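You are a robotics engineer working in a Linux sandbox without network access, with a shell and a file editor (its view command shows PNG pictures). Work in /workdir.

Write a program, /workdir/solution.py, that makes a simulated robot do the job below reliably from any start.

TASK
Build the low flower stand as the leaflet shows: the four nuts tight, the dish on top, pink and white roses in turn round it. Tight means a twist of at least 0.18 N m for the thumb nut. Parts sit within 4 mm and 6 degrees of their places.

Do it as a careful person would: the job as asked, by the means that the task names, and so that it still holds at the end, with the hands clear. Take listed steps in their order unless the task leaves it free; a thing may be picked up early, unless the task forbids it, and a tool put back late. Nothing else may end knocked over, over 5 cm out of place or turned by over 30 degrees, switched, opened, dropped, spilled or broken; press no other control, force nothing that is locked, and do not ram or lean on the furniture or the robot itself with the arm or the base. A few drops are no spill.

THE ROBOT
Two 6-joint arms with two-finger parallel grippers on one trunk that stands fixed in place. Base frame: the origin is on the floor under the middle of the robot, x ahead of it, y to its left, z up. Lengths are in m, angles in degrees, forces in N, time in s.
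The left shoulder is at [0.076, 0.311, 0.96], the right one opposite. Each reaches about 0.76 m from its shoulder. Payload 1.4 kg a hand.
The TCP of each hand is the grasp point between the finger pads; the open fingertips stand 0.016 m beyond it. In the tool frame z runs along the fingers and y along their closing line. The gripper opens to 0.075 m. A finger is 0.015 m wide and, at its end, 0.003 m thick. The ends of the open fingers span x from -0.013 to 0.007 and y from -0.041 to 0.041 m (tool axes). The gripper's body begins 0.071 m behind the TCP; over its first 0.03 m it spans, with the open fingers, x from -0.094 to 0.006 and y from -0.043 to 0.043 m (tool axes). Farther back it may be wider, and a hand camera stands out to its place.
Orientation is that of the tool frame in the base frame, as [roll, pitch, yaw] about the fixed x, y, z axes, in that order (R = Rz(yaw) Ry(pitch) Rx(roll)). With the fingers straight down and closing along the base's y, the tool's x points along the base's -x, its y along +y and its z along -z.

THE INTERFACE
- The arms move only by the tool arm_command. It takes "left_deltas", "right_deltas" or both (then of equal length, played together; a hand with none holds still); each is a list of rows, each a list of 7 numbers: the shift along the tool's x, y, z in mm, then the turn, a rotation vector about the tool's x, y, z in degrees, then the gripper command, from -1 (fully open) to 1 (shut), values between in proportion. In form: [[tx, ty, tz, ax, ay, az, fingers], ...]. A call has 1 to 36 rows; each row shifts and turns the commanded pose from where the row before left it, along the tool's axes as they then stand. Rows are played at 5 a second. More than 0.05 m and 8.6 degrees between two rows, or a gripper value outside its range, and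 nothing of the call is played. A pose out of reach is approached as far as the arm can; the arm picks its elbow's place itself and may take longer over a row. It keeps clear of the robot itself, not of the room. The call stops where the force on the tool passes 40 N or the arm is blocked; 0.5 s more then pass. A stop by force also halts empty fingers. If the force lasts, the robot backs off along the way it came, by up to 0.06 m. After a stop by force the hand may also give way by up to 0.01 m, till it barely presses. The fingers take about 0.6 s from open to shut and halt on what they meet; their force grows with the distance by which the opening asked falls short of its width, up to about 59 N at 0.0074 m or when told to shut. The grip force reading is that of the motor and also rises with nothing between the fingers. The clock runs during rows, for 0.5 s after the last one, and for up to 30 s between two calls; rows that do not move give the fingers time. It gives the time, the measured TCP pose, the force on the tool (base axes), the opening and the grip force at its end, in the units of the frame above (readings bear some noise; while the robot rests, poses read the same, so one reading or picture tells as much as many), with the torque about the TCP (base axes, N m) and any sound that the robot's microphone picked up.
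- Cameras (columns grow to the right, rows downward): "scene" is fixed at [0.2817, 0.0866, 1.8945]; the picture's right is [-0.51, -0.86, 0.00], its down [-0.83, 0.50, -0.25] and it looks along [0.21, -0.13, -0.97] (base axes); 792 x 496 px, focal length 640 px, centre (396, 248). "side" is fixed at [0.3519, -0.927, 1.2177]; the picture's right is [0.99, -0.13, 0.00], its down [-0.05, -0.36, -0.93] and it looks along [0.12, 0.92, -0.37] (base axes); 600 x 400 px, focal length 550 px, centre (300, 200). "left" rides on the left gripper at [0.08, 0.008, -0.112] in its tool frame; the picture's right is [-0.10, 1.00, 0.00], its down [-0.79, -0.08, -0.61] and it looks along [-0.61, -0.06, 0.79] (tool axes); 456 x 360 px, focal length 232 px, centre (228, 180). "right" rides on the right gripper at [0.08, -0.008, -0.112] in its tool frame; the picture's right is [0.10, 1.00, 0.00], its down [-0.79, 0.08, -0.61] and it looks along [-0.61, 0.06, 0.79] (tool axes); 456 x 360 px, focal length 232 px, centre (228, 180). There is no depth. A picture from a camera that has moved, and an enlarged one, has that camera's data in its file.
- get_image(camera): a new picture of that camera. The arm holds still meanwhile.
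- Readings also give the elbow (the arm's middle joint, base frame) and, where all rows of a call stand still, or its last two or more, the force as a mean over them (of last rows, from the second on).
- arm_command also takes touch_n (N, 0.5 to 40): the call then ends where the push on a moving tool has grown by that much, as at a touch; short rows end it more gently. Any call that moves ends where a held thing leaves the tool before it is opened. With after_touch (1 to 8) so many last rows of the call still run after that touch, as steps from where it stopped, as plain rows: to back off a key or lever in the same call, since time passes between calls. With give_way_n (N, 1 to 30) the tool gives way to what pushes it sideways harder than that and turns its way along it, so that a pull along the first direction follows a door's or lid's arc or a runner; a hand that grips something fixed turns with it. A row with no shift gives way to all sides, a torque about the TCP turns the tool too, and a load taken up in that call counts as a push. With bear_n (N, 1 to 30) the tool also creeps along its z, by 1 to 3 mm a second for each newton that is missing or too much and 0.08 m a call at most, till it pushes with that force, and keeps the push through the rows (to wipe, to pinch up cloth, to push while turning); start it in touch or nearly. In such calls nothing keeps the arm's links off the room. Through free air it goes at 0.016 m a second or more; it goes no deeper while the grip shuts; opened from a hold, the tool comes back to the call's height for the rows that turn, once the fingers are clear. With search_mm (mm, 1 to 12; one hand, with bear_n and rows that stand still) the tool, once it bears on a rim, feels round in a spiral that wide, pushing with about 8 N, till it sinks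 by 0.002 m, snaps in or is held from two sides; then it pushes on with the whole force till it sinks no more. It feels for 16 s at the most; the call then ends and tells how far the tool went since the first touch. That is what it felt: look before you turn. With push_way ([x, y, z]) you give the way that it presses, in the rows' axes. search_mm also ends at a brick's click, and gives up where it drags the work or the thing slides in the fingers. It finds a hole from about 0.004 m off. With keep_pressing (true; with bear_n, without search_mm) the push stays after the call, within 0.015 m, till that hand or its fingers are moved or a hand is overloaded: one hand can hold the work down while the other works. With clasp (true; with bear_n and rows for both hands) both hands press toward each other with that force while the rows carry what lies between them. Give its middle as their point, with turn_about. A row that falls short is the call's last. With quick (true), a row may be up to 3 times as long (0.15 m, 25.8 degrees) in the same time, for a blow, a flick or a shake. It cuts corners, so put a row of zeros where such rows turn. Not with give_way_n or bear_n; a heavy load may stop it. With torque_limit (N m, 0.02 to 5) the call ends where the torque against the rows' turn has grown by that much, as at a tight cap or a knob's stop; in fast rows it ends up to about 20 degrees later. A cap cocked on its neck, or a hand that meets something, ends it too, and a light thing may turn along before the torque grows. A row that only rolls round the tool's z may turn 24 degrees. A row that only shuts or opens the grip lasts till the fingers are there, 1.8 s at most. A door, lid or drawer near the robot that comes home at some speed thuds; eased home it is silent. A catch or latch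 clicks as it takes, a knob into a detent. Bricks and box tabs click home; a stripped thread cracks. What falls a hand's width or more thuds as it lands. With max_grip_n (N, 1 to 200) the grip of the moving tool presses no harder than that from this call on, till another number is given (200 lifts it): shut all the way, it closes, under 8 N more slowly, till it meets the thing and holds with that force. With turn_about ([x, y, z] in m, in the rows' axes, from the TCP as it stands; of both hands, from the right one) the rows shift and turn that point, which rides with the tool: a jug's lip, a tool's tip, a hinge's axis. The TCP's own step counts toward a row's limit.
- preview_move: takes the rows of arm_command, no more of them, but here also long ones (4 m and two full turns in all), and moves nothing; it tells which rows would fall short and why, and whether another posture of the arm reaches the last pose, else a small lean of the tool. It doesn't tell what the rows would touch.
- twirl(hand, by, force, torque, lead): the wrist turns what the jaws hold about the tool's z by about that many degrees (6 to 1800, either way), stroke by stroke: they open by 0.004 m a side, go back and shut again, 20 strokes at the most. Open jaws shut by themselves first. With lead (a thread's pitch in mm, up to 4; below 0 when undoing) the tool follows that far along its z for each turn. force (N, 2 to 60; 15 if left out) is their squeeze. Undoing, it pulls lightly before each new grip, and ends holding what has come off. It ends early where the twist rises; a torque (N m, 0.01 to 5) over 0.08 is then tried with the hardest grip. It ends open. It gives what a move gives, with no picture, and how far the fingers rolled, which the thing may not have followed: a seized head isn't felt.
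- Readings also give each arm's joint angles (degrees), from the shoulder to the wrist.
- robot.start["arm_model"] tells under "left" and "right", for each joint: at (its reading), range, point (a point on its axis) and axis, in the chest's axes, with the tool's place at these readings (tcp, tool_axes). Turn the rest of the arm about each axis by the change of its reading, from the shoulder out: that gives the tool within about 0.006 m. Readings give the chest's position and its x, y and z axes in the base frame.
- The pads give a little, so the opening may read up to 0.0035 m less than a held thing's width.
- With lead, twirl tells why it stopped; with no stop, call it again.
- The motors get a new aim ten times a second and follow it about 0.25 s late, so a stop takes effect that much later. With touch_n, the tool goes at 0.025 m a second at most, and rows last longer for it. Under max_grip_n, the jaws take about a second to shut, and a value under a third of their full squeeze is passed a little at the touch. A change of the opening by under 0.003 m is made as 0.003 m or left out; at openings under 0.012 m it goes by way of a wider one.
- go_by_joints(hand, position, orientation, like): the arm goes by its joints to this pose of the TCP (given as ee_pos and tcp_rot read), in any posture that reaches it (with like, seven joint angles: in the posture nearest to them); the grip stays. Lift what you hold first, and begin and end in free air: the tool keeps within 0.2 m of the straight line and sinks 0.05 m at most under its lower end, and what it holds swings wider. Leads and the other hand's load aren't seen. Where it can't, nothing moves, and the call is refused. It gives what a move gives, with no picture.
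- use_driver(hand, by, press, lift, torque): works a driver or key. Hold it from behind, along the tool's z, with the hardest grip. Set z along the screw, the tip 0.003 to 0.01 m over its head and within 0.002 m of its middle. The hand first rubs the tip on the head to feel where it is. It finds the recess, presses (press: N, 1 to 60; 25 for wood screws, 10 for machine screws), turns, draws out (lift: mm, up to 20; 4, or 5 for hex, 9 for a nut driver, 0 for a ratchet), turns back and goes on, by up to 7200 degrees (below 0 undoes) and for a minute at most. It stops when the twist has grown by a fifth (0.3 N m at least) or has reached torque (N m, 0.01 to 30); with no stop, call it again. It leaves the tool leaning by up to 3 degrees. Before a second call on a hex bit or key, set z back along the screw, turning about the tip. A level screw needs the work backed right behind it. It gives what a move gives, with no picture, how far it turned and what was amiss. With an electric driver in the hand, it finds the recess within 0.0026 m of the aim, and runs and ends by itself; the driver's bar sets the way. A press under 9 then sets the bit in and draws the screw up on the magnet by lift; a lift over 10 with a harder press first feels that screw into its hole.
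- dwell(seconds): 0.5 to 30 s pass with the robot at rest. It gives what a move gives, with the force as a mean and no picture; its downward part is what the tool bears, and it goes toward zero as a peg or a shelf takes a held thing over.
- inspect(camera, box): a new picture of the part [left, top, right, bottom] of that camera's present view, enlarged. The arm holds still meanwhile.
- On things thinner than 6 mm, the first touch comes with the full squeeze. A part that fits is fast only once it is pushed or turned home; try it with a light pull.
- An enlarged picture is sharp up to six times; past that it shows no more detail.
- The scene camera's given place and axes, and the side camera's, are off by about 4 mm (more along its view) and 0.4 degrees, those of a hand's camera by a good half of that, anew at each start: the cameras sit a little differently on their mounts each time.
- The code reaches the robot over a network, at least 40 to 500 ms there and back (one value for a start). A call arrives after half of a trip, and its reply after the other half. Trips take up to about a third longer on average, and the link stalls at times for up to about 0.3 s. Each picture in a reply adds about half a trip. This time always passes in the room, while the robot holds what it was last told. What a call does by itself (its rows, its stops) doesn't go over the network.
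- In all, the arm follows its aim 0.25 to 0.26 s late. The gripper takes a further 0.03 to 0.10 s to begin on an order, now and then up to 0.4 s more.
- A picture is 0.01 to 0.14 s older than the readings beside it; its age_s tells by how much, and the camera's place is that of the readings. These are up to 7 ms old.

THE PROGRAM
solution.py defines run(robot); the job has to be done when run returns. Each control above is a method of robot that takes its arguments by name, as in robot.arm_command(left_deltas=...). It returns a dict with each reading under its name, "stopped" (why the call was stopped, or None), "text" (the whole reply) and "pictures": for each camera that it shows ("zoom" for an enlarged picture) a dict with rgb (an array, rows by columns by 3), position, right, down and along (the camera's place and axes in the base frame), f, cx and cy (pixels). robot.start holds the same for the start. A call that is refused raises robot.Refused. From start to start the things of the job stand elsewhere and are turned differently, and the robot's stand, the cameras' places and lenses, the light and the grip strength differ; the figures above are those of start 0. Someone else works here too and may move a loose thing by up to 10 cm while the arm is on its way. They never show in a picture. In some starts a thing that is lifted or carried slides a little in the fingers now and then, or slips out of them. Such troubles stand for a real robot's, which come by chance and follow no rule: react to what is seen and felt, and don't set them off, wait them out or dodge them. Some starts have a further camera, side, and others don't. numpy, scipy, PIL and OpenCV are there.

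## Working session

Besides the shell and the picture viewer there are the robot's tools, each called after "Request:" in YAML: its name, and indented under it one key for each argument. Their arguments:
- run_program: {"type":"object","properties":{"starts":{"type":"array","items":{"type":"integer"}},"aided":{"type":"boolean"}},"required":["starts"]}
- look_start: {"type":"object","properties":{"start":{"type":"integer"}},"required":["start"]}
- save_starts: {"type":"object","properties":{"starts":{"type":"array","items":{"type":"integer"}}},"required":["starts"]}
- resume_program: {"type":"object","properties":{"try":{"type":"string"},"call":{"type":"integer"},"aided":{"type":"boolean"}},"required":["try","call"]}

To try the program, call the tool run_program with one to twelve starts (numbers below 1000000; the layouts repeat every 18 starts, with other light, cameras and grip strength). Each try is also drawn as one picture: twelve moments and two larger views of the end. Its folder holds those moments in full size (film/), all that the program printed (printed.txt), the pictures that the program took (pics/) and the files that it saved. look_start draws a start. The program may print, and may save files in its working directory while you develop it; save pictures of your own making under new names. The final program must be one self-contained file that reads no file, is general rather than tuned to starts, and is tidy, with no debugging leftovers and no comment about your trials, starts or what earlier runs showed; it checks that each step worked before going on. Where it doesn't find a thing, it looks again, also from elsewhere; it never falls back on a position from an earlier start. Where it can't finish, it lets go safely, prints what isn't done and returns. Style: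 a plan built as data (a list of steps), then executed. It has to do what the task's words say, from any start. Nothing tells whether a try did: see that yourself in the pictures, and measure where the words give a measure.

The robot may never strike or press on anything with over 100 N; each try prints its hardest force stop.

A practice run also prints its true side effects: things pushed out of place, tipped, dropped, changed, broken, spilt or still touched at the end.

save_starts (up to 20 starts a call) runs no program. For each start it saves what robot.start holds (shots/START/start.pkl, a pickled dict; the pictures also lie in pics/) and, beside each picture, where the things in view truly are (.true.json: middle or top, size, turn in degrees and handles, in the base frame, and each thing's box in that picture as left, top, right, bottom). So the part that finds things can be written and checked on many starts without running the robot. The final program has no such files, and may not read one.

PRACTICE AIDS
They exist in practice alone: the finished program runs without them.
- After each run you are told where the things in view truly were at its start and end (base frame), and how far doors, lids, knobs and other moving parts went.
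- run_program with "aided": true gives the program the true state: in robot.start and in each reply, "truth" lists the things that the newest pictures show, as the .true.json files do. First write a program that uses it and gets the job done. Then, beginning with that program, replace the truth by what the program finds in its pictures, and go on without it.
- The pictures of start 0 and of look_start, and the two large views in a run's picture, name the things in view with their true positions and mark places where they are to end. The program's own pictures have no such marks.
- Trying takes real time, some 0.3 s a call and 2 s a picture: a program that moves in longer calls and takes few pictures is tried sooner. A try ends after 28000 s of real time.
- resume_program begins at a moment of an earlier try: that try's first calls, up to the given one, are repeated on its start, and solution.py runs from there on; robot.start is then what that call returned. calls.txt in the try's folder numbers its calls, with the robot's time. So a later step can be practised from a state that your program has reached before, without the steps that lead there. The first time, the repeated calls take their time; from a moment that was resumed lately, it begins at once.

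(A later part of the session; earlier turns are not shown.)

Request:
run_program:
  starts: [22,23,24,25,26,27,29,30,31,32,33,34]

```text
start 22: the program ran to its end; ended at 1577 s after 724 calls; force stops 0; side effects: none; picture: runs/026_start22/film.png
truly, at the start (base frame, m): gilt post middle [0.639, 0.169, 0.84], turned -80.0 degrees; gilt post middle [0.586, 0.16, 0.84], turned -80.0 degrees; gilt post middle [0.533, 0.15, 0.84], turned -80.0 degrees; gilt post middle [0.48, 0.141, 0.84], turned -80.0 degrees; gilt top plate middle [0.669, 0.364, 0.751], turned -94.0 degrees; flower dish middle [0.642, -0.183, 0.792], turned -94.0 degrees; pink silk rose middle [0.491, -0.137, 0.776], turned -99.0 degrees; white silk rose middle [0.432, -0.127, 0.776], turned -99.0 degrees; pink silk rose middle [0.481, -0.196, 0.776], turned -99.0 degrees; white silk rose middle [0.422, -0.186, 0.776], turned -99.0 degrees; pink silk rose middle [0.471, -0.255, 0.776], turned -99.0 degrees; white silk rose middle [0.412, -0.245, 0.776], turned -99.0 degrees; pink silk rose middle [0.462, -0.314, 0.776], turned -99.0 degrees; white silk rose middle [0.402, -0.305, 0.776], turned -99.0 degrees; thumb nut middle [0.447, 0.241, 0.751], turned -101.0 degrees; thumb nut middle [0.402, 0.308, 0.751], turned -81.0 degrees
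truly, at the end (base frame, m): gilt post middle [0.474, 0.065, 0.836], turned -92.0 degrees; gilt post middle [0.474, -0.066, 0.836], turned -92.0 degrees; gilt post middle [0.606, 0.066, 0.836], turned -92.0 degrees; gilt post middle [0.605, -0.065, 0.836], turned -91.0 degrees; gilt top plate middle [0.539, 0.001, 0.925], turned -89.0 degrees; flower dish middle [0.539, 0.001, 0.969], turned -90.0 degrees; pink silk rose middle [0.593, 0.024, 0.979], turned -173.0 degrees; white silk rose middle [0.432, -0.127, 0.776], turned -99.0 degrees; pink silk rose middle [0.481, -0.196, 0.776], turned -99.0 degrees; white silk rose middle [0.422, -0.186, 0.776], turned -99.0 degrees; pink silk rose middle [0.471, -0.255, 0.776], turned -99.0 degrees; white silk rose middle [0.412, -0.245, 0.776], turned -99.0 degrees; pink silk rose middle [0.462, -0.314, 0.776], turned -99.0 degrees; white silk rose middle [0.402, -0.305, 0.776], turned -99.0 degrees; thumb nut middle [0.605, -0.065, 0.928], turned -98.0 degrees; thumb nut middle [0.606, 0.066, 0.928], turned -104.0 degrees
Trying again: the rose is not where it was
Trying again: the rose is not where it was
Trying again: the rose is not where it was
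Trying again: the rose is not where it was
FAILED a pink rose the rose is not where it was

start 23: the program ran to its end; ended at 1796 s after 825 calls; force stops 0; side effects: none; picture: runs/026_start23/film.png
truly, at the start (base frame, m): gilt post middle [0.689, 0.189, 0.84], turned -90.0 degrees; gilt post middle [0.635, 0.188, 0.84], turned -90.0 degrees; gilt post middle [0.581, 0.188, 0.84], turned -90.0 degrees; gilt post middle [0.527, 0.187, 0.84], turned -90.0 degrees; gilt top plate middle [0.694, 0.347, 0.751], turned -77.0 degrees; flower dish middle [0.711, -0.245, 0.792], turned -102.0 degrees; pink silk rose middle [0.518, -0.159, 0.776], turned -108.0 degrees; white silk rose middle [0.461, -0.141, 0.776], turned -108.0 degrees; pink silk rose middle [0.5, -0.216, 0.776], turned -108.0 degrees; white silk rose middle [0.443, -0.198, 0.776], turned -108.0 degrees; pink silk rose middle [0.482, -0.273, 0.776], turned -108.0 degrees; white silk rose middle [0.425, -0.255, 0.776], turned -108.0 degrees; pink silk rose middle [0.464, -0.33, 0.776], turned -108.0 degrees; white silk rose middle [0.406, -0.312, 0.776], turned -108.0 degrees; thumb nut middle [0.404, 0.195, 0.751], turned -113.0 degrees; thumb nut middle [0.478, 0.38, 0.751], turned -85.0 degrees
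truly, at the end (base frame, m): gilt post middle [0.525, 0.066, 0.836], turned -91.0 degrees; gilt post middle [0.524, -0.066, 0.836], turned -93.0 degrees; gilt post middle [0.656, 0.066, 0.836], turned -91.0 degrees; gilt post middle [0.656, -0.065, 0.836], turned -91.0 degrees; gilt top plate middle [0.59, 0.0, 0.925], turned -90.0 degrees; flower dish middle [0.703, -0.319, 0.787], turned 130.0 degrees; pink silk rose middle [0.518, -0.159, 0.776], turned -108.0 degrees; white silk rose middle [0.461, -0.141, 0.776], turned -108.0 degrees; pink silk rose middle [0.5, -0.216, 0.776], turned -108.0 degrees; white silk rose middle [0.443, -0.198, 0.776], turned -108.0 degrees; pink silk rose middle [0.482, -0.273, 0.776], turned -108.0 degrees; white silk rose middle [0.425, -0.255, 0.776], turned -108.0 degrees; pink silk rose middle [0.464, -0.33, 0.776], turned -108.0 degrees; white silk rose middle [0.406, -0.312, 0.776], turned -108.0 degrees; thumb nut middle [0.656, -0.065, 0.928], turned -106.0 degrees; thumb nut middle [0.525, 0.066, 0.928], turned -68.0 degrees
Trying again: the dish has slipped out of the fingers
FAILED the dish lost dish

start 24: the program ran to its end; ended at 184 s after 71 calls; force stops 0; side effects: post block tipped; frame post is still touched; picture: runs/026_start24/film.png
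truly, at the start (base frame, m): gilt post middle [0.545, 0.179, 0.84], turned -82.0 degrees; gilt post middle [0.491, 0.172, 0.84], turned -82.0 degrees; gilt post middle [0.438, 0.164, 0.84], turned -82.0 degrees; gilt post middle [0.384, 0.157, 0.84], turned -82.0 degrees; gilt top plate middle [0.709, 0.259, 0.751], turned -86.0 degrees; flower dish middle [0.662, -0.231, 0.792], turned -94.0 degrees; pink silk rose middle [0.443, -0.151, 0.776], turned -74.0 degrees; white silk rose middle [0.385, -0.168, 0.776], turned -74.0 degrees; pink silk rose middle [0.459, -0.209, 0.776], turned -74.0 degrees; white silk rose middle [0.401, -0.225, 0.776], turned -74.0 degrees; pink silk rose middle [0.475, -0.267, 0.776], turned -74.0 degrees; white silk rose middle [0.418, -0.283, 0.776], turned -74.0 degrees; pink silk rose middle [0.492, -0.324, 0.776], turned -74.0 degrees; white silk rose middle [0.434, -0.341, 0.776], turned -74.0 degrees; thumb nut middle [0.426, 0.308, 0.751], turned -68.0 degrees; thumb nut middle [0.532, 0.375, 0.751], turned -59.0 degrees
truly, at the end (base frame, m): gilt post middle [0.521, 0.316, 0.759], turned 99.0 degrees; gilt post middle [0.47, 0.307, 0.759], turned 99.0 degrees; gilt post middle [0.413, 0.297, 0.765], turned 99.0 degrees; gilt post middle [0.595, 0.069, 0.852], turned -90.0 degrees; gilt top plate middle [0.709, 0.259, 0.751], turned -86.0 degrees; flower dish middle [0.662, -0.231, 0.792], turned -94.0 degrees; pink silk rose middle [0.443, -0.151, 0.776], turned -74.0 degrees; white silk rose middle [0.385, -0.168, 0.776], turned -74.0 degrees; pink silk rose middle [0.459, -0.209, 0.776], turned -74.0 degrees; white silk rose middle [0.401, -0.225, 0.776], turned -74.0 degrees; pink silk rose middle [0.475, -0.267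, 0.776], turned -74.0 degrees; white silk rose middle [0.418, -0.283, 0.776], turned -74.0 degrees; pink silk rose middle [0.492, -0.324, 0.776], turned -74.0 degrees; white silk rose middle [0.434, -0.341, 0.776], turned -74.0 degrees; thumb nut middle [0.426, 0.308, 0.751], turned -69.0 degrees; thumb nut middle [0.532, 0.375, 0.751], turned -59.0 degrees
Trying again: the post is not seen in the fingers
Trying again: the post is not seen in the fingers
Trying again: the post is not seen in the fingers
FAILED a post the post is not seen in the fingers

start 25: the program ran to its end; ended at 460 s after 234 calls; force stops 0; side effects: frame post is still touched; picture: runs/026_start25/film.png
truly, at the start (base frame, m): gilt post middle [0.68, 0.14, 0.84], turned -101.0 degrees; gilt post middle [0.627, 0.15, 0.84], turned -101.0 degrees; gilt post middle [0.574, 0.16, 0.84], turned -101.0 degrees; gilt post middle [0.521, 0.17, 0.84], turned -101.0 degrees; gilt top plate middle [0.642, 0.337, 0.751], turned -102.0 degrees; flower dish middle [0.647, -0.213, 0.792], turned -88.0 degrees; pink silk rose middle [0.513, -0.196, 0.776], turned -101.0 degrees; white silk rose middle [0.454, -0.185, 0.776], turned -101.0 degrees; pink silk rose middle [0.501, -0.255, 0.776], turned -101.0 degrees; white silk rose middle [0.442, -0.244, 0.776], turned -101.0 degrees; pink silk rose middle [0.489, -0.314, 0.776], turned -101.0 degrees; white silk rose middle [0.43, -0.302, 0.776], turned -101.0 degrees; pink silk rose middle [0.477, -0.373, 0.776], turned -101.0 degrees; white silk rose middle [0.419, -0.361, 0.776], turned -101.0 degrees; thumb nut middle [0.396, 0.231, 0.751], turned -111.0 degrees; thumb nut middle [0.417, 0.356, 0.751], turned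 -59.0 degrees
truly, at the end (base frame, m): gilt post middle [0.68, 0.14, 0.84], turned -101.0 degrees; gilt post middle [0.47, -0.053, 0.852], turned -89.0 degrees; gilt post middle [0.606, 0.066, 0.836], turned -90.0 degrees; gilt post middle [0.605, -0.066, 0.836], turned -90.0 degrees; gilt top plate middle [0.642, 0.337, 0.751], turned -102.0 degrees; flower dish middle [0.647, -0.213, 0.792], turned -88.0 degrees; pink silk rose middle [0.513, -0.196, 0.776], turned -101.0 degrees; white silk rose middle [0.454, -0.185, 0.776], turned -101.0 degrees; pink silk rose middle [0.501, -0.255, 0.776], turned -101.0 degrees; white silk rose middle [0.442, -0.244, 0.776], turned -101.0 degrees; pink silk rose middle [0.489, -0.314, 0.776], turned -101.0 degrees; white silk rose middle [0.43, -0.302, 0.776], turned -101.0 degrees; pink silk rose middle [0.477, -0.373, 0.776], turned -101.0 degrees; white silk rose middle [0.419, -0.361, 0.776], turned -101.0 degrees; thumb nut middle [0.396, 0.231, 0.751], turned -111.0 degrees; thumb nut middle [0.417, 0.356, 0.751], turned -59.0 degrees
Trying again: the post does not go into its socket
Trying again: the left arm finds no clear way
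Trying again: the left arm finds no clear way
FAILED a post the left arm finds no clear way

start 26: the program crashed; ended at 387 s after 173 calls; force stops 0; side effects: none; picture: runs/026_start26/film.png
truly, at the start (base frame, m): gilt post middle [0.62, 0.134, 0.84], turned -98.0 degrees; gilt post middle [0.567, 0.141, 0.84], turned -98.0 degrees; gilt post middle [0.513, 0.148, 0.84], turned -98.0 degrees; gilt post middle [0.46, 0.156, 0.84], turned -98.0 degrees; gilt top plate middle [0.649, 0.316, 0.751], turned -89.0 degrees; flower dish middle [0.635, -0.187, 0.792], turned -93.0 degrees; pink silk rose middle [0.508, -0.174, 0.776], turned -106.0 degrees; white silk rose middle [0.45, -0.157, 0.776], turned -106.0 degrees; pink silk rose middle [0.491, -0.232, 0.776], turned -106.0 degrees; white silk rose middle [0.434, -0.215, 0.776], turned -106.0 degrees; pink silk rose middle [0.474, -0.289, 0.776], turned -106.0 degrees; white silk rose middle [0.417, -0.273, 0.776], turned -106.0 degrees; pink silk rose middle [0.458, -0.347, 0.776], turned -106.0 degrees; white silk rose middle [0.4, -0.33, 0.776], turned -106.0 degrees; thumb nut middle [0.366, 0.313, 0.751], turned -83.0 degrees; thumb nut middle [0.446, 0.32, 0.751], turned -118.0 degrees
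truly, at the end (base frame, m): gilt post middle [0.474, -0.066, 0.836], turned -89.0 degrees; gilt post middle [0.474, 0.066, 0.836], turned -89.0 degrees; gilt post middle [0.606, -0.066, 0.836], turned -89.0 degrees; gilt post middle [0.606, 0.066, 0.836], turned -90.0 degrees; gilt top plate middle [0.54, 0.0, 0.925], turned -90.0 degrees; flower dish middle [0.635, -0.187, 0.792], turned -93.0 degrees; pink silk rose middle [0.508, -0.174, 0.776], turned -106.0 degrees; white silk rose middle [0.45, -0.157, 0.776], turned -106.0 degrees; pink silk rose middle [0.491, -0.232, 0.776], turned -106.0 degrees; white silk rose middle [0.434, -0.215, 0.776], turned -106.0 degrees; pink silk rose middle [0.474, -0.289, 0.776], turned -106.0 degrees; white silk rose middle [0.417, -0.273, 0.776], turned -106.0 degrees; pink silk rose middle [0.458, -0.347, 0.776], turned -106.0 degrees; white silk rose middle [0.4, -0.33, 0.776], turned -106.0 degrees; thumb nut middle [0.366, 0.313, 0.751], turned -83.0 degrees; thumb nut middle [0.446, 0.32, 0.751], turned -118.0 degrees
Traceback (most recent call last):
  File "solution.py", line 1787, in run
    go(w,w.plan())
    ~~^^^^^^^^^^^^
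  File "solution.py", line 1342, in go
    try: w.do(*step);LOG('DONE',name,round(CLOCK[0]-t))
         ~~~~^^^^^^^
  File "solution.py", line 1777, in do
    return action(*details)
  File "solution.py", line 1673, in screw_nut
    arm, nut = self.start_nut(place)
               ~~~~~~~~~~~~~~^^^^^^^
  File "solution.py", line 1637, in start_nut
    arm, goal = self.fetch(self.loose("nut"), shifted(place, UP * THREAD))
                ~~~~~~~~~~^^^^^^^^^^^^^^^^^^^^^^^^^^^^^^^^^^^^^^^^^^^^^^^^
  File "solution.py", line 1456, in fetch
    self.take(arm, part, grasp)
    ~~~~~~~~~^^^^^^^^^^^^^^^^^^
  File "solution.py", line 1494, in take
    room.travel(arm, backed(part.T @ grasp, 0.05))
    ~~~~~~~~~~~^^^^^^^^^^^^^^^^^^^^^^^^^^^^^^^^^^^
  File "solution.py", line 1207, in travel
    arm.get_in_step()
    ~~~~~~~~~~~~~~~^^
  File "solution.py", line 823, in get_in_step
    self.note(self.robot.go_by_joints(hand=self.side, position=T[:3, 3].tolist(), orientation=Rotation.from_matrix(
              ~~~~~~~~~~~~~~~~~~~~~~~^^^^^^^^^^^^^^^^^^^^^^^^^^^^^^^^^^^^^^^^^^^^^^^^^^^^^^^^^^^^^^^^^^^^^^^^^^^^^^
  File "solution.py", line 1276, in f
    r = getattr(s._r, k)(**kw)
Refused: it found no way there; nothing moved

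start 27: the program ran to its end; ended at 1515 s after 689 calls; force stops 0; side effects: none; picture: runs/026_start27/film.png
truly, at the start (base frame, m): gilt post middle [0.615, 0.141, 0.84], turned -88.0 degrees; gilt post middle [0.561, 0.139, 0.84], turned -88.0 degrees; gilt post middle [0.507, 0.136, 0.84], turned -88.0 degrees; gilt post middle [0.453, 0.134, 0.84], turned -88.0 degrees; gilt top plate middle [0.669, 0.277, 0.751], turned -93.0 degrees; flower dish middle [0.638, -0.238, 0.792], turned -74.0 degrees; pink silk rose middle [0.443, -0.156, 0.776], turned -84.0 degrees; white silk rose middle [0.383, -0.163, 0.776], turned -84.0 degrees; pink silk rose middle [0.449, -0.216, 0.776], turned -84.0 degrees; white silk rose middle [0.39, -0.222, 0.776], turned -84.0 degrees; pink silk rose middle [0.456, -0.275, 0.776], turned -84.0 degrees; white silk rose middle [0.396, -0.282, 0.776], turned -84.0 degrees; pink silk rose middle [0.462, -0.335, 0.776], turned -84.0 degrees; white silk rose middle [0.403, -0.342, 0.776], turned -84.0 degrees; thumb nut middle [0.413, 0.228, 0.751], turned -111.0 degrees; thumb nut middle [0.374, 0.376, 0.751], turned -106.0 degrees
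truly, at the end (base frame, m): gilt post middle [0.474, -0.066, 0.836], turned -93.0 degrees; gilt post middle [0.474, 0.066, 0.836], turned -90.0 degrees; gilt post middle [0.605, -0.065, 0.836], turned -90.0 degrees; gilt post middle [0.606, 0.066, 0.836], turned -92.0 degrees; gilt top plate middle [0.539, 0.001, 0.925], turned -90.0 degrees; flower dish middle [0.539, 0.0, 0.969], turned -88.0 degrees; pink silk rose middle [0.592, 0.024, 0.979], turned -149.0 degrees; white silk rose middle [0.383, -0.163, 0.776], turned -84.0 degrees; pink silk rose middle [0.449, -0.216, 0.776], turned -84.0 degrees; white silk rose middle [0.39, -0.222, 0.776], turned -84.0 degrees; pink silk rose middle [0.456, -0.275, 0.776], turned -84.0 degrees; white silk rose middle [0.396, -0.282, 0.776], turned -84.0 degrees; pink silk rose middle [0.462, -0.335, 0.776], turned -84.0 degrees; white silk rose middle [0.403, -0.342, 0.776], turned -84.0 degrees; thumb nut middle [0.605, -0.065, 0.928], turned -97.0 degrees; thumb nut middle [0.606, 0.066, 0.928], turned -154.0 degrees
Trying again: the rose is not where it was
Trying again: the rose is not where it was
Trying again: the rose is not where it was
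Trying again: the rose is not where it was
FAILED a pink rose the rose is not where it was

start 29: the program ran to its end; ended at 1764 s after 775 calls; force stops 3, the hardest at 40 N; side effects: silk rose is still touched; picture: runs/026_start29/film.png
truly, at the start (base frame, m): gilt post middle [0.554, 0.175, 0.84], turned -76.0 degrees; gilt post middle [0.501, 0.162, 0.84], turned -76.0 degrees; gilt post middle [0.449, 0.149, 0.84], turned -76.0 degrees; gilt post middle [0.396, 0.136, 0.84], turned -76.0 degrees; gilt top plate middle [0.687, 0.334, 0.751], turned -106.0 degrees; flower dish middle [0.638, -0.204, 0.792], turned -96.0 degrees; pink silk rose middle [0.471, -0.183, 0.776], turned -82.0 degrees; white silk rose middle [0.412, -0.191, 0.776], turned -82.0 degrees; pink silk rose middle [0.479, -0.243, 0.776], turned -82.0 degrees; white silk rose middle [0.419, -0.251, 0.776], turned -82.0 degrees; pink silk rose middle [0.487, -0.302, 0.776], turned -82.0 degrees; white silk rose middle [0.427, -0.31, 0.776], turned -82.0 degrees; pink silk rose middle [0.495, -0.362, 0.776], turned -82.0 degrees; white silk rose middle [0.435, -0.37, 0.776], turned -82.0 degrees; thumb nut middle [0.47, 0.254, 0.751], turned -111.0 degrees; thumb nut middle [0.399, 0.347, 0.751], turned -87.0 degrees
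truly, at the end (base frame, m): gilt post middle [0.474, 0.066, 0.836], turned -3.0 degrees; gilt post middle [0.474, -0.066, 0.836], turned -93.0 degrees; gilt post middle [0.606, 0.066, 0.836], turned -92.0 degrees; gilt post middle [0.606, -0.066, 0.836], turned -92.0 degrees; gilt top plate middle [0.54, 0.0, 0.925], turned 179.0 degrees; flower dish middle [0.539, 0.001, 0.969], turned -81.0 degrees; pink silk rose middle [0.589, 0.03, 0.979], turned -135.0 degrees; white silk rose middle [0.412, -0.191, 0.776], turned -82.0 degrees; pink silk rose middle [0.506, 0.052, 1.032], turned -80.0 degrees; white silk rose middle [0.419, -0.251, 0.776], turned -82.0 degrees; pink silk rose middle [0.487, -0.302, 0.776], turned -82.0 degrees; white silk rose middle [0.427, -0.31, 0.776], turned -82.0 degrees; pink silk rose middle [0.495, -0.362, 0.776], turned -82.0 degrees; white silk rose middle [0.435, -0.37, 0.776], turned -82.0 degrees; thumb nut middle [0.606, -0.066, 0.928], turned -91.0 degrees; thumb nut middle [0.606, 0.066, 0.928], turned -136.0 degrees
Trying again: the rose does not go onto its place
Trying again: the rose is not seen in the fingers
Trying again: the rose is not seen in the fingers
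FAILED a pink rose the rose is not seen in the fingers

start 30: the program ran to its end; ended at 1775 s after 836 calls; force stops 0; side effects: none; picture: runs/026_start30/film.png
truly, at the start (base frame, m): gilt post middle [0.633, 0.186, 0.84], turned -91.0 degrees; gilt post middle [0.579, 0.187, 0.84], turned -91.0 degrees; gilt post middle [0.525, 0.188, 0.84], turned -91.0 degrees; gilt post middle [0.471, 0.189, 0.84], turned -91.0 degrees; gilt top plate middle [0.64, 0.335, 0.751], turned -95.0 degrees; flower dish middle [0.634, -0.228, 0.792], turned -86.0 degrees; pink silk rose middle [0.479, -0.163, 0.776], turned -101.0 degrees; white silk rose middle [0.42, -0.151, 0.776], turned -101.0 degrees; pink silk rose middle [0.468, -0.222, 0.776], turned -101.0 degrees; white silk rose middle [0.409, -0.21, 0.776], turned -101.0 degrees; pink silk rose middle [0.456, -0.281, 0.776], turned -101.0 degrees; white silk rose middle [0.397, -0.269, 0.776], turned -101.0 degrees; pink silk rose middle [0.445, -0.34, 0.776], turned -101.0 degrees; white silk rose middle [0.386, -0.328, 0.776], turned -101.0 degrees; thumb nut middle [0.399, 0.328, 0.751], turned -120.0 degrees; thumb nut middle [0.462, 0.369, 0.751], turned -92.0 degrees
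truly, at the end (base frame, m): gilt post middle [0.474, 0.066, 0.836], turned -92.0 degrees; gilt post middle [0.474, -0.065, 0.836], turned -91.0 degrees; gilt post middle [0.606, 0.066, 0.836], turned -91.0 degrees; gilt post middle [0.605, -0.065, 0.836], turned -90.0 degrees; gilt top plate middle [0.54, 0.0, 0.925], turned 180.0 degrees; flower dish middle [0.539, 0.001, 0.969], turned -88.0 degrees; pink silk rose middle [0.593, 0.024, 0.979], turned -141.0 degrees; white silk rose middle [0.419, -0.152, 0.776], turned -83.0 degrees; pink silk rose middle [0.466, -0.22, 0.776], turned -100.0 degrees; white silk rose middle [0.407, -0.209, 0.776], turned -100.0 degrees; pink silk rose middle [0.456, -0.279, 0.776], turned -100.0 degrees; white silk rose middle [0.397, -0.268, 0.776], turned -100.0 degrees; pink silk rose middle [0.445, -0.338, 0.776], turned -100.0 degrees; white silk rose middle [0.386, -0.328, 0.776], turned -100.0 degrees; thumb nut middle [0.606, 0.066, 0.928], turned -127.0 degrees; thumb nut middle [0.474, -0.065, 0.928], turned -94.0 degrees
Trying again: the plate is not where it was
Trying again: the nut does not go onto its place
Trying again: the rose is not where it was
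Trying again: the rose is not where it was
Trying again: the rose is not where it was
FAILED a pink rose the rose is not where it was

start 31: the program ran to its end; ended at 1758 s after 813 calls; force stops 0; side effects: none; picture: runs/026_start31/film.png
truly, at the start (base frame, m): gilt post middle [0.636, 0.161, 0.84], turned -99.0 degrees; gilt post middle [0.583, 0.17, 0.84], turned -99.0 degrees; gilt post middle [0.529, 0.179, 0.84], turned -99.0 degrees; gilt post middle [0.476, 0.188, 0.84], turned -99.0 degrees; gilt top plate middle [0.639, 0.336, 0.751], turned -89.0 degrees; flower dish middle [0.624, -0.233, 0.792], turned -101.0 degrees; pink silk rose middle [0.473, -0.154, 0.776], turned -100.0 degrees; white silk rose middle [0.414, -0.143, 0.776], turned -100.0 degrees; pink silk rose middle [0.463, -0.213, 0.776], turned -100.0 degrees; white silk rose middle [0.404, -0.202, 0.776], turned -100.0 degrees; pink silk rose middle [0.452, -0.272, 0.776], turned -100.0 degrees; white silk rose middle [0.393, -0.261, 0.776], turned -100.0 degrees; pink silk rose middle [0.442, -0.331, 0.776], turned -100.0 degrees; white silk rose middle [0.383, -0.321, 0.776], turned -100.0 degrees; thumb nut middle [0.371, 0.261, 0.751], turned -122.0 degrees; thumb nut middle [0.494, 0.408, 0.751], turned -102.0 degrees
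truly, at the end (base frame, m): gilt post middle [0.473, -0.065, 0.836], turned -93.0 degrees; gilt post middle [0.475, 0.067, 0.836], turned -91.0 degrees; gilt post middle [0.605, -0.066, 0.836], turned -90.0 degrees; gilt post middle [0.606, 0.066, 0.836], turned -92.0 degrees; gilt top plate middle [0.539, 0.0, 0.925], turned -90.0 degrees; flower dish middle [0.539, 0.0, 0.969], turned -89.0 degrees; pink silk rose middle [0.593, 0.023, 0.979], turned -149.0 degrees; white silk rose middle [0.414, -0.143, 0.776], turned -100.0 degrees; pink silk rose middle [0.463, -0.213, 0.776], turned -100.0 degrees; white silk rose middle [0.404, -0.202, 0.776], turned -100.0 degrees; pink silk rose middle [0.452, -0.272, 0.776], turned -100.0 degrees; white silk rose middle [0.393, -0.261, 0.776], turned -100.0 degrees; pink silk rose middle [0.442, -0.331, 0.776], turned -100.0 degrees; white silk rose middle [0.383, -0.321, 0.776], turned -100.0 degrees; thumb nut middle [0.606, 0.066, 0.928], turned -156.0 degrees; thumb nut middle [0.605, -0.066, 0.928], turned -70.0 degrees
Trying again: the left arm finds no clear way
Trying again: the nut is not where it was
Trying again: the rose is not where it was
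Trying again: the rose is not where it was
Trying again: the rose is not where it was
FAILED a pink rose the rose is not where it was

start 32: the program ran to its end; ended at 497 s after 216 calls; force stops 0; side effects: none; picture: runs/026_start32/film.png
truly, at the start (base frame, m): gilt post middle [0.527, 0.225, 0.84], turned -49.0 degrees; gilt post middle [0.487, 0.189, 0.84], turned -49.0 degrees; gilt post middle [0.446, 0.153, 0.84], turned -49.0 degrees; gilt post middle [0.405, 0.118, 0.84], turned -49.0 degrees; gilt top plate middle [0.436, 0.355, 0.751], turned -56.0 degrees; flower dish middle [0.727, -0.112, 0.792], turned -20.0 degrees; pink silk rose middle [0.528, -0.166, 0.776], turned -35.0 degrees; white silk rose middle [0.494, -0.215, 0.776], turned -35.0 degrees; pink silk rose middle [0.577, -0.2, 0.776], turned -35.0 degrees; white silk rose middle [0.543, -0.25, 0.776], turned -35.0 degrees; pink silk rose middle [0.627, -0.234, 0.776], turned -35.0 degrees; white silk rose middle [0.593, -0.284, 0.776], turned -35.0 degrees; pink silk rose middle [0.676, -0.268, 0.776], turned -35.0 degrees; white silk rose middle [0.642, -0.318, 0.776], turned -35.0 degrees; thumb nut middle [0.32, 0.114, 0.751], turned -40.0 degrees; thumb nut middle [0.252, 0.178, 0.751], turned -35.0 degrees
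truly, at the end (base frame, m): gilt post middle [0.429, 0.028, 0.836], turned -135.0 degrees; gilt post middle [0.617, 0.028, 0.836], turned -45.0 degrees; gilt post middle [0.523, -0.065, 0.836], turned -135.0 degrees; gilt post middle [0.523, 0.121, 0.836], turned -45.0 degrees; gilt top plate middle [0.522, 0.028, 0.926], turned -135.0 degrees; flower dish middle [0.727, -0.112, 0.792], turned -20.0 degrees; pink silk rose middle [0.528, -0.166, 0.776], turned -35.0 degrees; white silk rose middle [0.494, -0.215, 0.776], turned -35.0 degrees; pink silk rose middle [0.577, -0.2, 0.776], turned -35.0 degrees; white silk rose middle [0.543, -0.25, 0.776], turned -35.0 degrees; pink silk rose middle [0.627, -0.234, 0.776], turned -35.0 degrees; white silk rose middle [0.593, -0.284, 0.776], turned -35.0 degrees; pink silk rose middle [0.676, -0.268, 0.776], turned -35.0 degrees; white silk rose middle [0.642, -0.318, 0.776], turned -35.0 degrees; thumb nut middle [0.32, 0.114, 0.751], turned -40.0 degrees; thumb nut middle [0.252, 0.178, 0.751], turned -35.0 degrees
Trying again: the left arm finds no clear way
Trying again: the left arm finds no clear way
Trying again: the left arm finds no clear way
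FAILED a nut the left arm finds no clear way

start 33: the program ran to its end; ended at 433 s after 222 calls; force stops 0; side effects: none; picture: runs/026_start33/film.png
truly, at the start (base frame, m): gilt post middle [0.571, 0.155, 0.84], turned -86.0 degrees; gilt post middle [0.517, 0.151, 0.84], turned -86.0 degrees; gilt post middle [0.464, 0.147, 0.84], turned -86.0 degrees; gilt post middle [0.41, 0.143, 0.84], turned -86.0 degrees; gilt top plate middle [0.64, 0.329, 0.751], turned -79.0 degrees; flower dish middle [0.647, -0.246, 0.792], turned -93.0 degrees; pink silk rose middle [0.473, -0.131, 0.776], turned -83.0 degrees; white silk rose middle [0.413, -0.138, 0.776], turned -83.0 degrees; pink silk rose middle [0.48, -0.19, 0.776], turned -83.0 degrees; white silk rose middle [0.42, -0.197, 0.776], turned -83.0 degrees; pink silk rose middle [0.487, -0.25, 0.776], turned -83.0 degrees; white silk rose middle [0.428, -0.257, 0.776], turned -83.0 degrees; pink silk rose middle [0.494, -0.309, 0.776], turned -83.0 degrees; white silk rose middle [0.435, -0.317, 0.776], turned -83.0 degrees; thumb nut middle [0.363, 0.22, 0.751], turned -123.0 degrees; thumb nut middle [0.485, 0.395, 0.751], turned -58.0 degrees
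truly, at the end (base frame, m): gilt post middle [0.474, 0.066, 0.836], turned -90.0 degrees; gilt post middle [0.474, -0.066, 0.836], turned -90.0 degrees; gilt post middle [0.606, 0.066, 0.836], turned -90.0 degrees; gilt post middle [0.606, -0.066, 0.836], turned -90.0 degrees; gilt top plate middle [0.54, 0.0, 0.925], turned -90.0 degrees; flower dish middle [0.647, -0.246, 0.792], turned -93.0 degrees; pink silk rose middle [0.473, -0.131, 0.776], turned -83.0 degrees; white silk rose middle [0.413, -0.138, 0.776], turned -83.0 degrees; pink silk rose middle [0.48, -0.19, 0.776], turned -83.0 degrees; white silk rose middle [0.42, -0.197, 0.776], turned -83.0 degrees; pink silk rose middle [0.487, -0.25, 0.776], turned -83.0 degrees; white silk rose middle [0.428, -0.257, 0.776], turned -83.0 degrees; pink silk rose middle [0.494, -0.309, 0.776], turned -83.0 degrees; white silk rose middle [0.435, -0.317, 0.776], turned -83.0 degrees; thumb nut middle [0.363, 0.22, 0.751], turned -123.0 degrees; thumb nut middle [0.485, 0.395, 0.751], turned -58.0 degrees
Trying again: the right arm finds no clear way
FAILED a nut the right arm finds no clear way

start 34: the program ran to its end; ended at 1507 s after 679 calls; force stops 0; side effects: none; picture: runs/026_start34/film.png
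truly, at the start (base frame, m): gilt post middle [0.701, 0.221, 0.84], turned -85.0 degrees; gilt post middle [0.647, 0.216, 0.84], turned -85.0 degrees; gilt post middle [0.594, 0.211, 0.84], turned -85.0 degrees; gilt post middle [0.54, 0.206, 0.84], turned -85.0 degrees; gilt top plate middle [0.648, 0.366, 0.751], turned -102.0 degrees; flower dish middle [0.65, -0.13, 0.792], turned -89.0 degrees; pink silk rose middle [0.495, -0.113, 0.776], turned -110.0 degrees; white silk rose middle [0.438, -0.092, 0.776], turned -110.0 degrees; pink silk rose middle [0.474, -0.169, 0.776], turned -110.0 degrees; white silk rose middle [0.417, -0.148, 0.776], turned -110.0 degrees; pink silk rose middle [0.453, -0.225, 0.776], turned -110.0 degrees; white silk rose middle [0.397, -0.204, 0.776], turned -110.0 degrees; pink silk rose middle [0.432, -0.281, 0.776], turned -110.0 degrees; white silk rose middle [0.376, -0.26, 0.776], turned -110.0 degrees; thumb nut middle [0.394, 0.371, 0.751], turned -127.0 degrees; thumb nut middle [0.458, 0.405, 0.751], turned -60.0 degrees
truly, at the end (base frame, m): gilt post middle [0.473, -0.016, 0.836], turned -93.0 degrees; gilt post middle [0.474, 0.116, 0.836], turned -92.0 degrees; gilt post middle [0.605, -0.016, 0.836], turned -92.0 degrees; gilt post middle [0.606, 0.115, 0.836], turned -92.0 degrees; gilt top plate middle [0.54, 0.05, 0.925], turned -179.0 degrees; flower dish middle [0.539, 0.05, 0.969], turned -91.0 degrees; pink silk rose middle [0.495, -0.113, 0.776], turned -110.0 degrees; white silk rose middle [0.438, -0.092, 0.776], turned -110.0 degrees; pink silk rose middle [0.474, -0.169, 0.776], turned -110.0 degrees; white silk rose middle [0.417, -0.148, 0.776], turned -110.0 degrees; pink silk rose middle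 [0.453, -0.225, 0.776], turned -110.0 degrees; white silk rose middle [0.397, -0.204, 0.776], turned -110.0 degrees; pink silk rose middle [0.432, -0.281, 0.776], turned -110.0 degrees; white silk rose middle [0.376, -0.26, 0.776], turned -110.0 degrees; thumb nut middle [0.606, 0.115, 0.928], turned -152.0 degrees; thumb nut middle [0.474, 0.116, 0.928], turned -46.0 degrees
Trying again: the rose is not where it was
Trying again: the rose is not where it was
Trying again: the rose is not where it was
FAILED a pink rose the rose is not where it was
```

```bash
cd /workdir; ls; wc -l dev/*.py; cat mk.sh; ls runs | tail -20
```

```text
dev
mk.sh
mont.py
pics
runs
shots
solution.py
start0
   207 dev/arm.py
    79 dev/chain.py
   106 dev/dbg.py
    58 dev/dims.py
    13 dev/e1.py
     4 dev/e10.py
    40 dev/e2.py
    31 dev/e3.py
    33 dev/e4.py
     9 dev/e5.py
    44 dev/e6.py
    29 dev/e7.py
    32 dev/e8.py
     6 dev/e9.py
    75 dev/find.py
    90 dev/geo.py
    65 dev/off.py
    95 dev/parts.py
   358 dev/room.py
   336 dev/vis.py
   437 dev/work.py
   233 dev/work_old.py
  2380 total
#!/bin/bash
cd /workdir/dev; cat geo.py vis.py chain.py parts.py find.py arm.py room.py dbg.py "$@" > ../solution.py
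021_start0
021_start14
021_start16
021_start9
022_start0
023_start0
024_start0
025_start0
026_start22
026_start23
026_start24
026_start25
026_start26
026_start27
026_start29
026_start30
026_start31
026_start32
026_start33
026_start34
```

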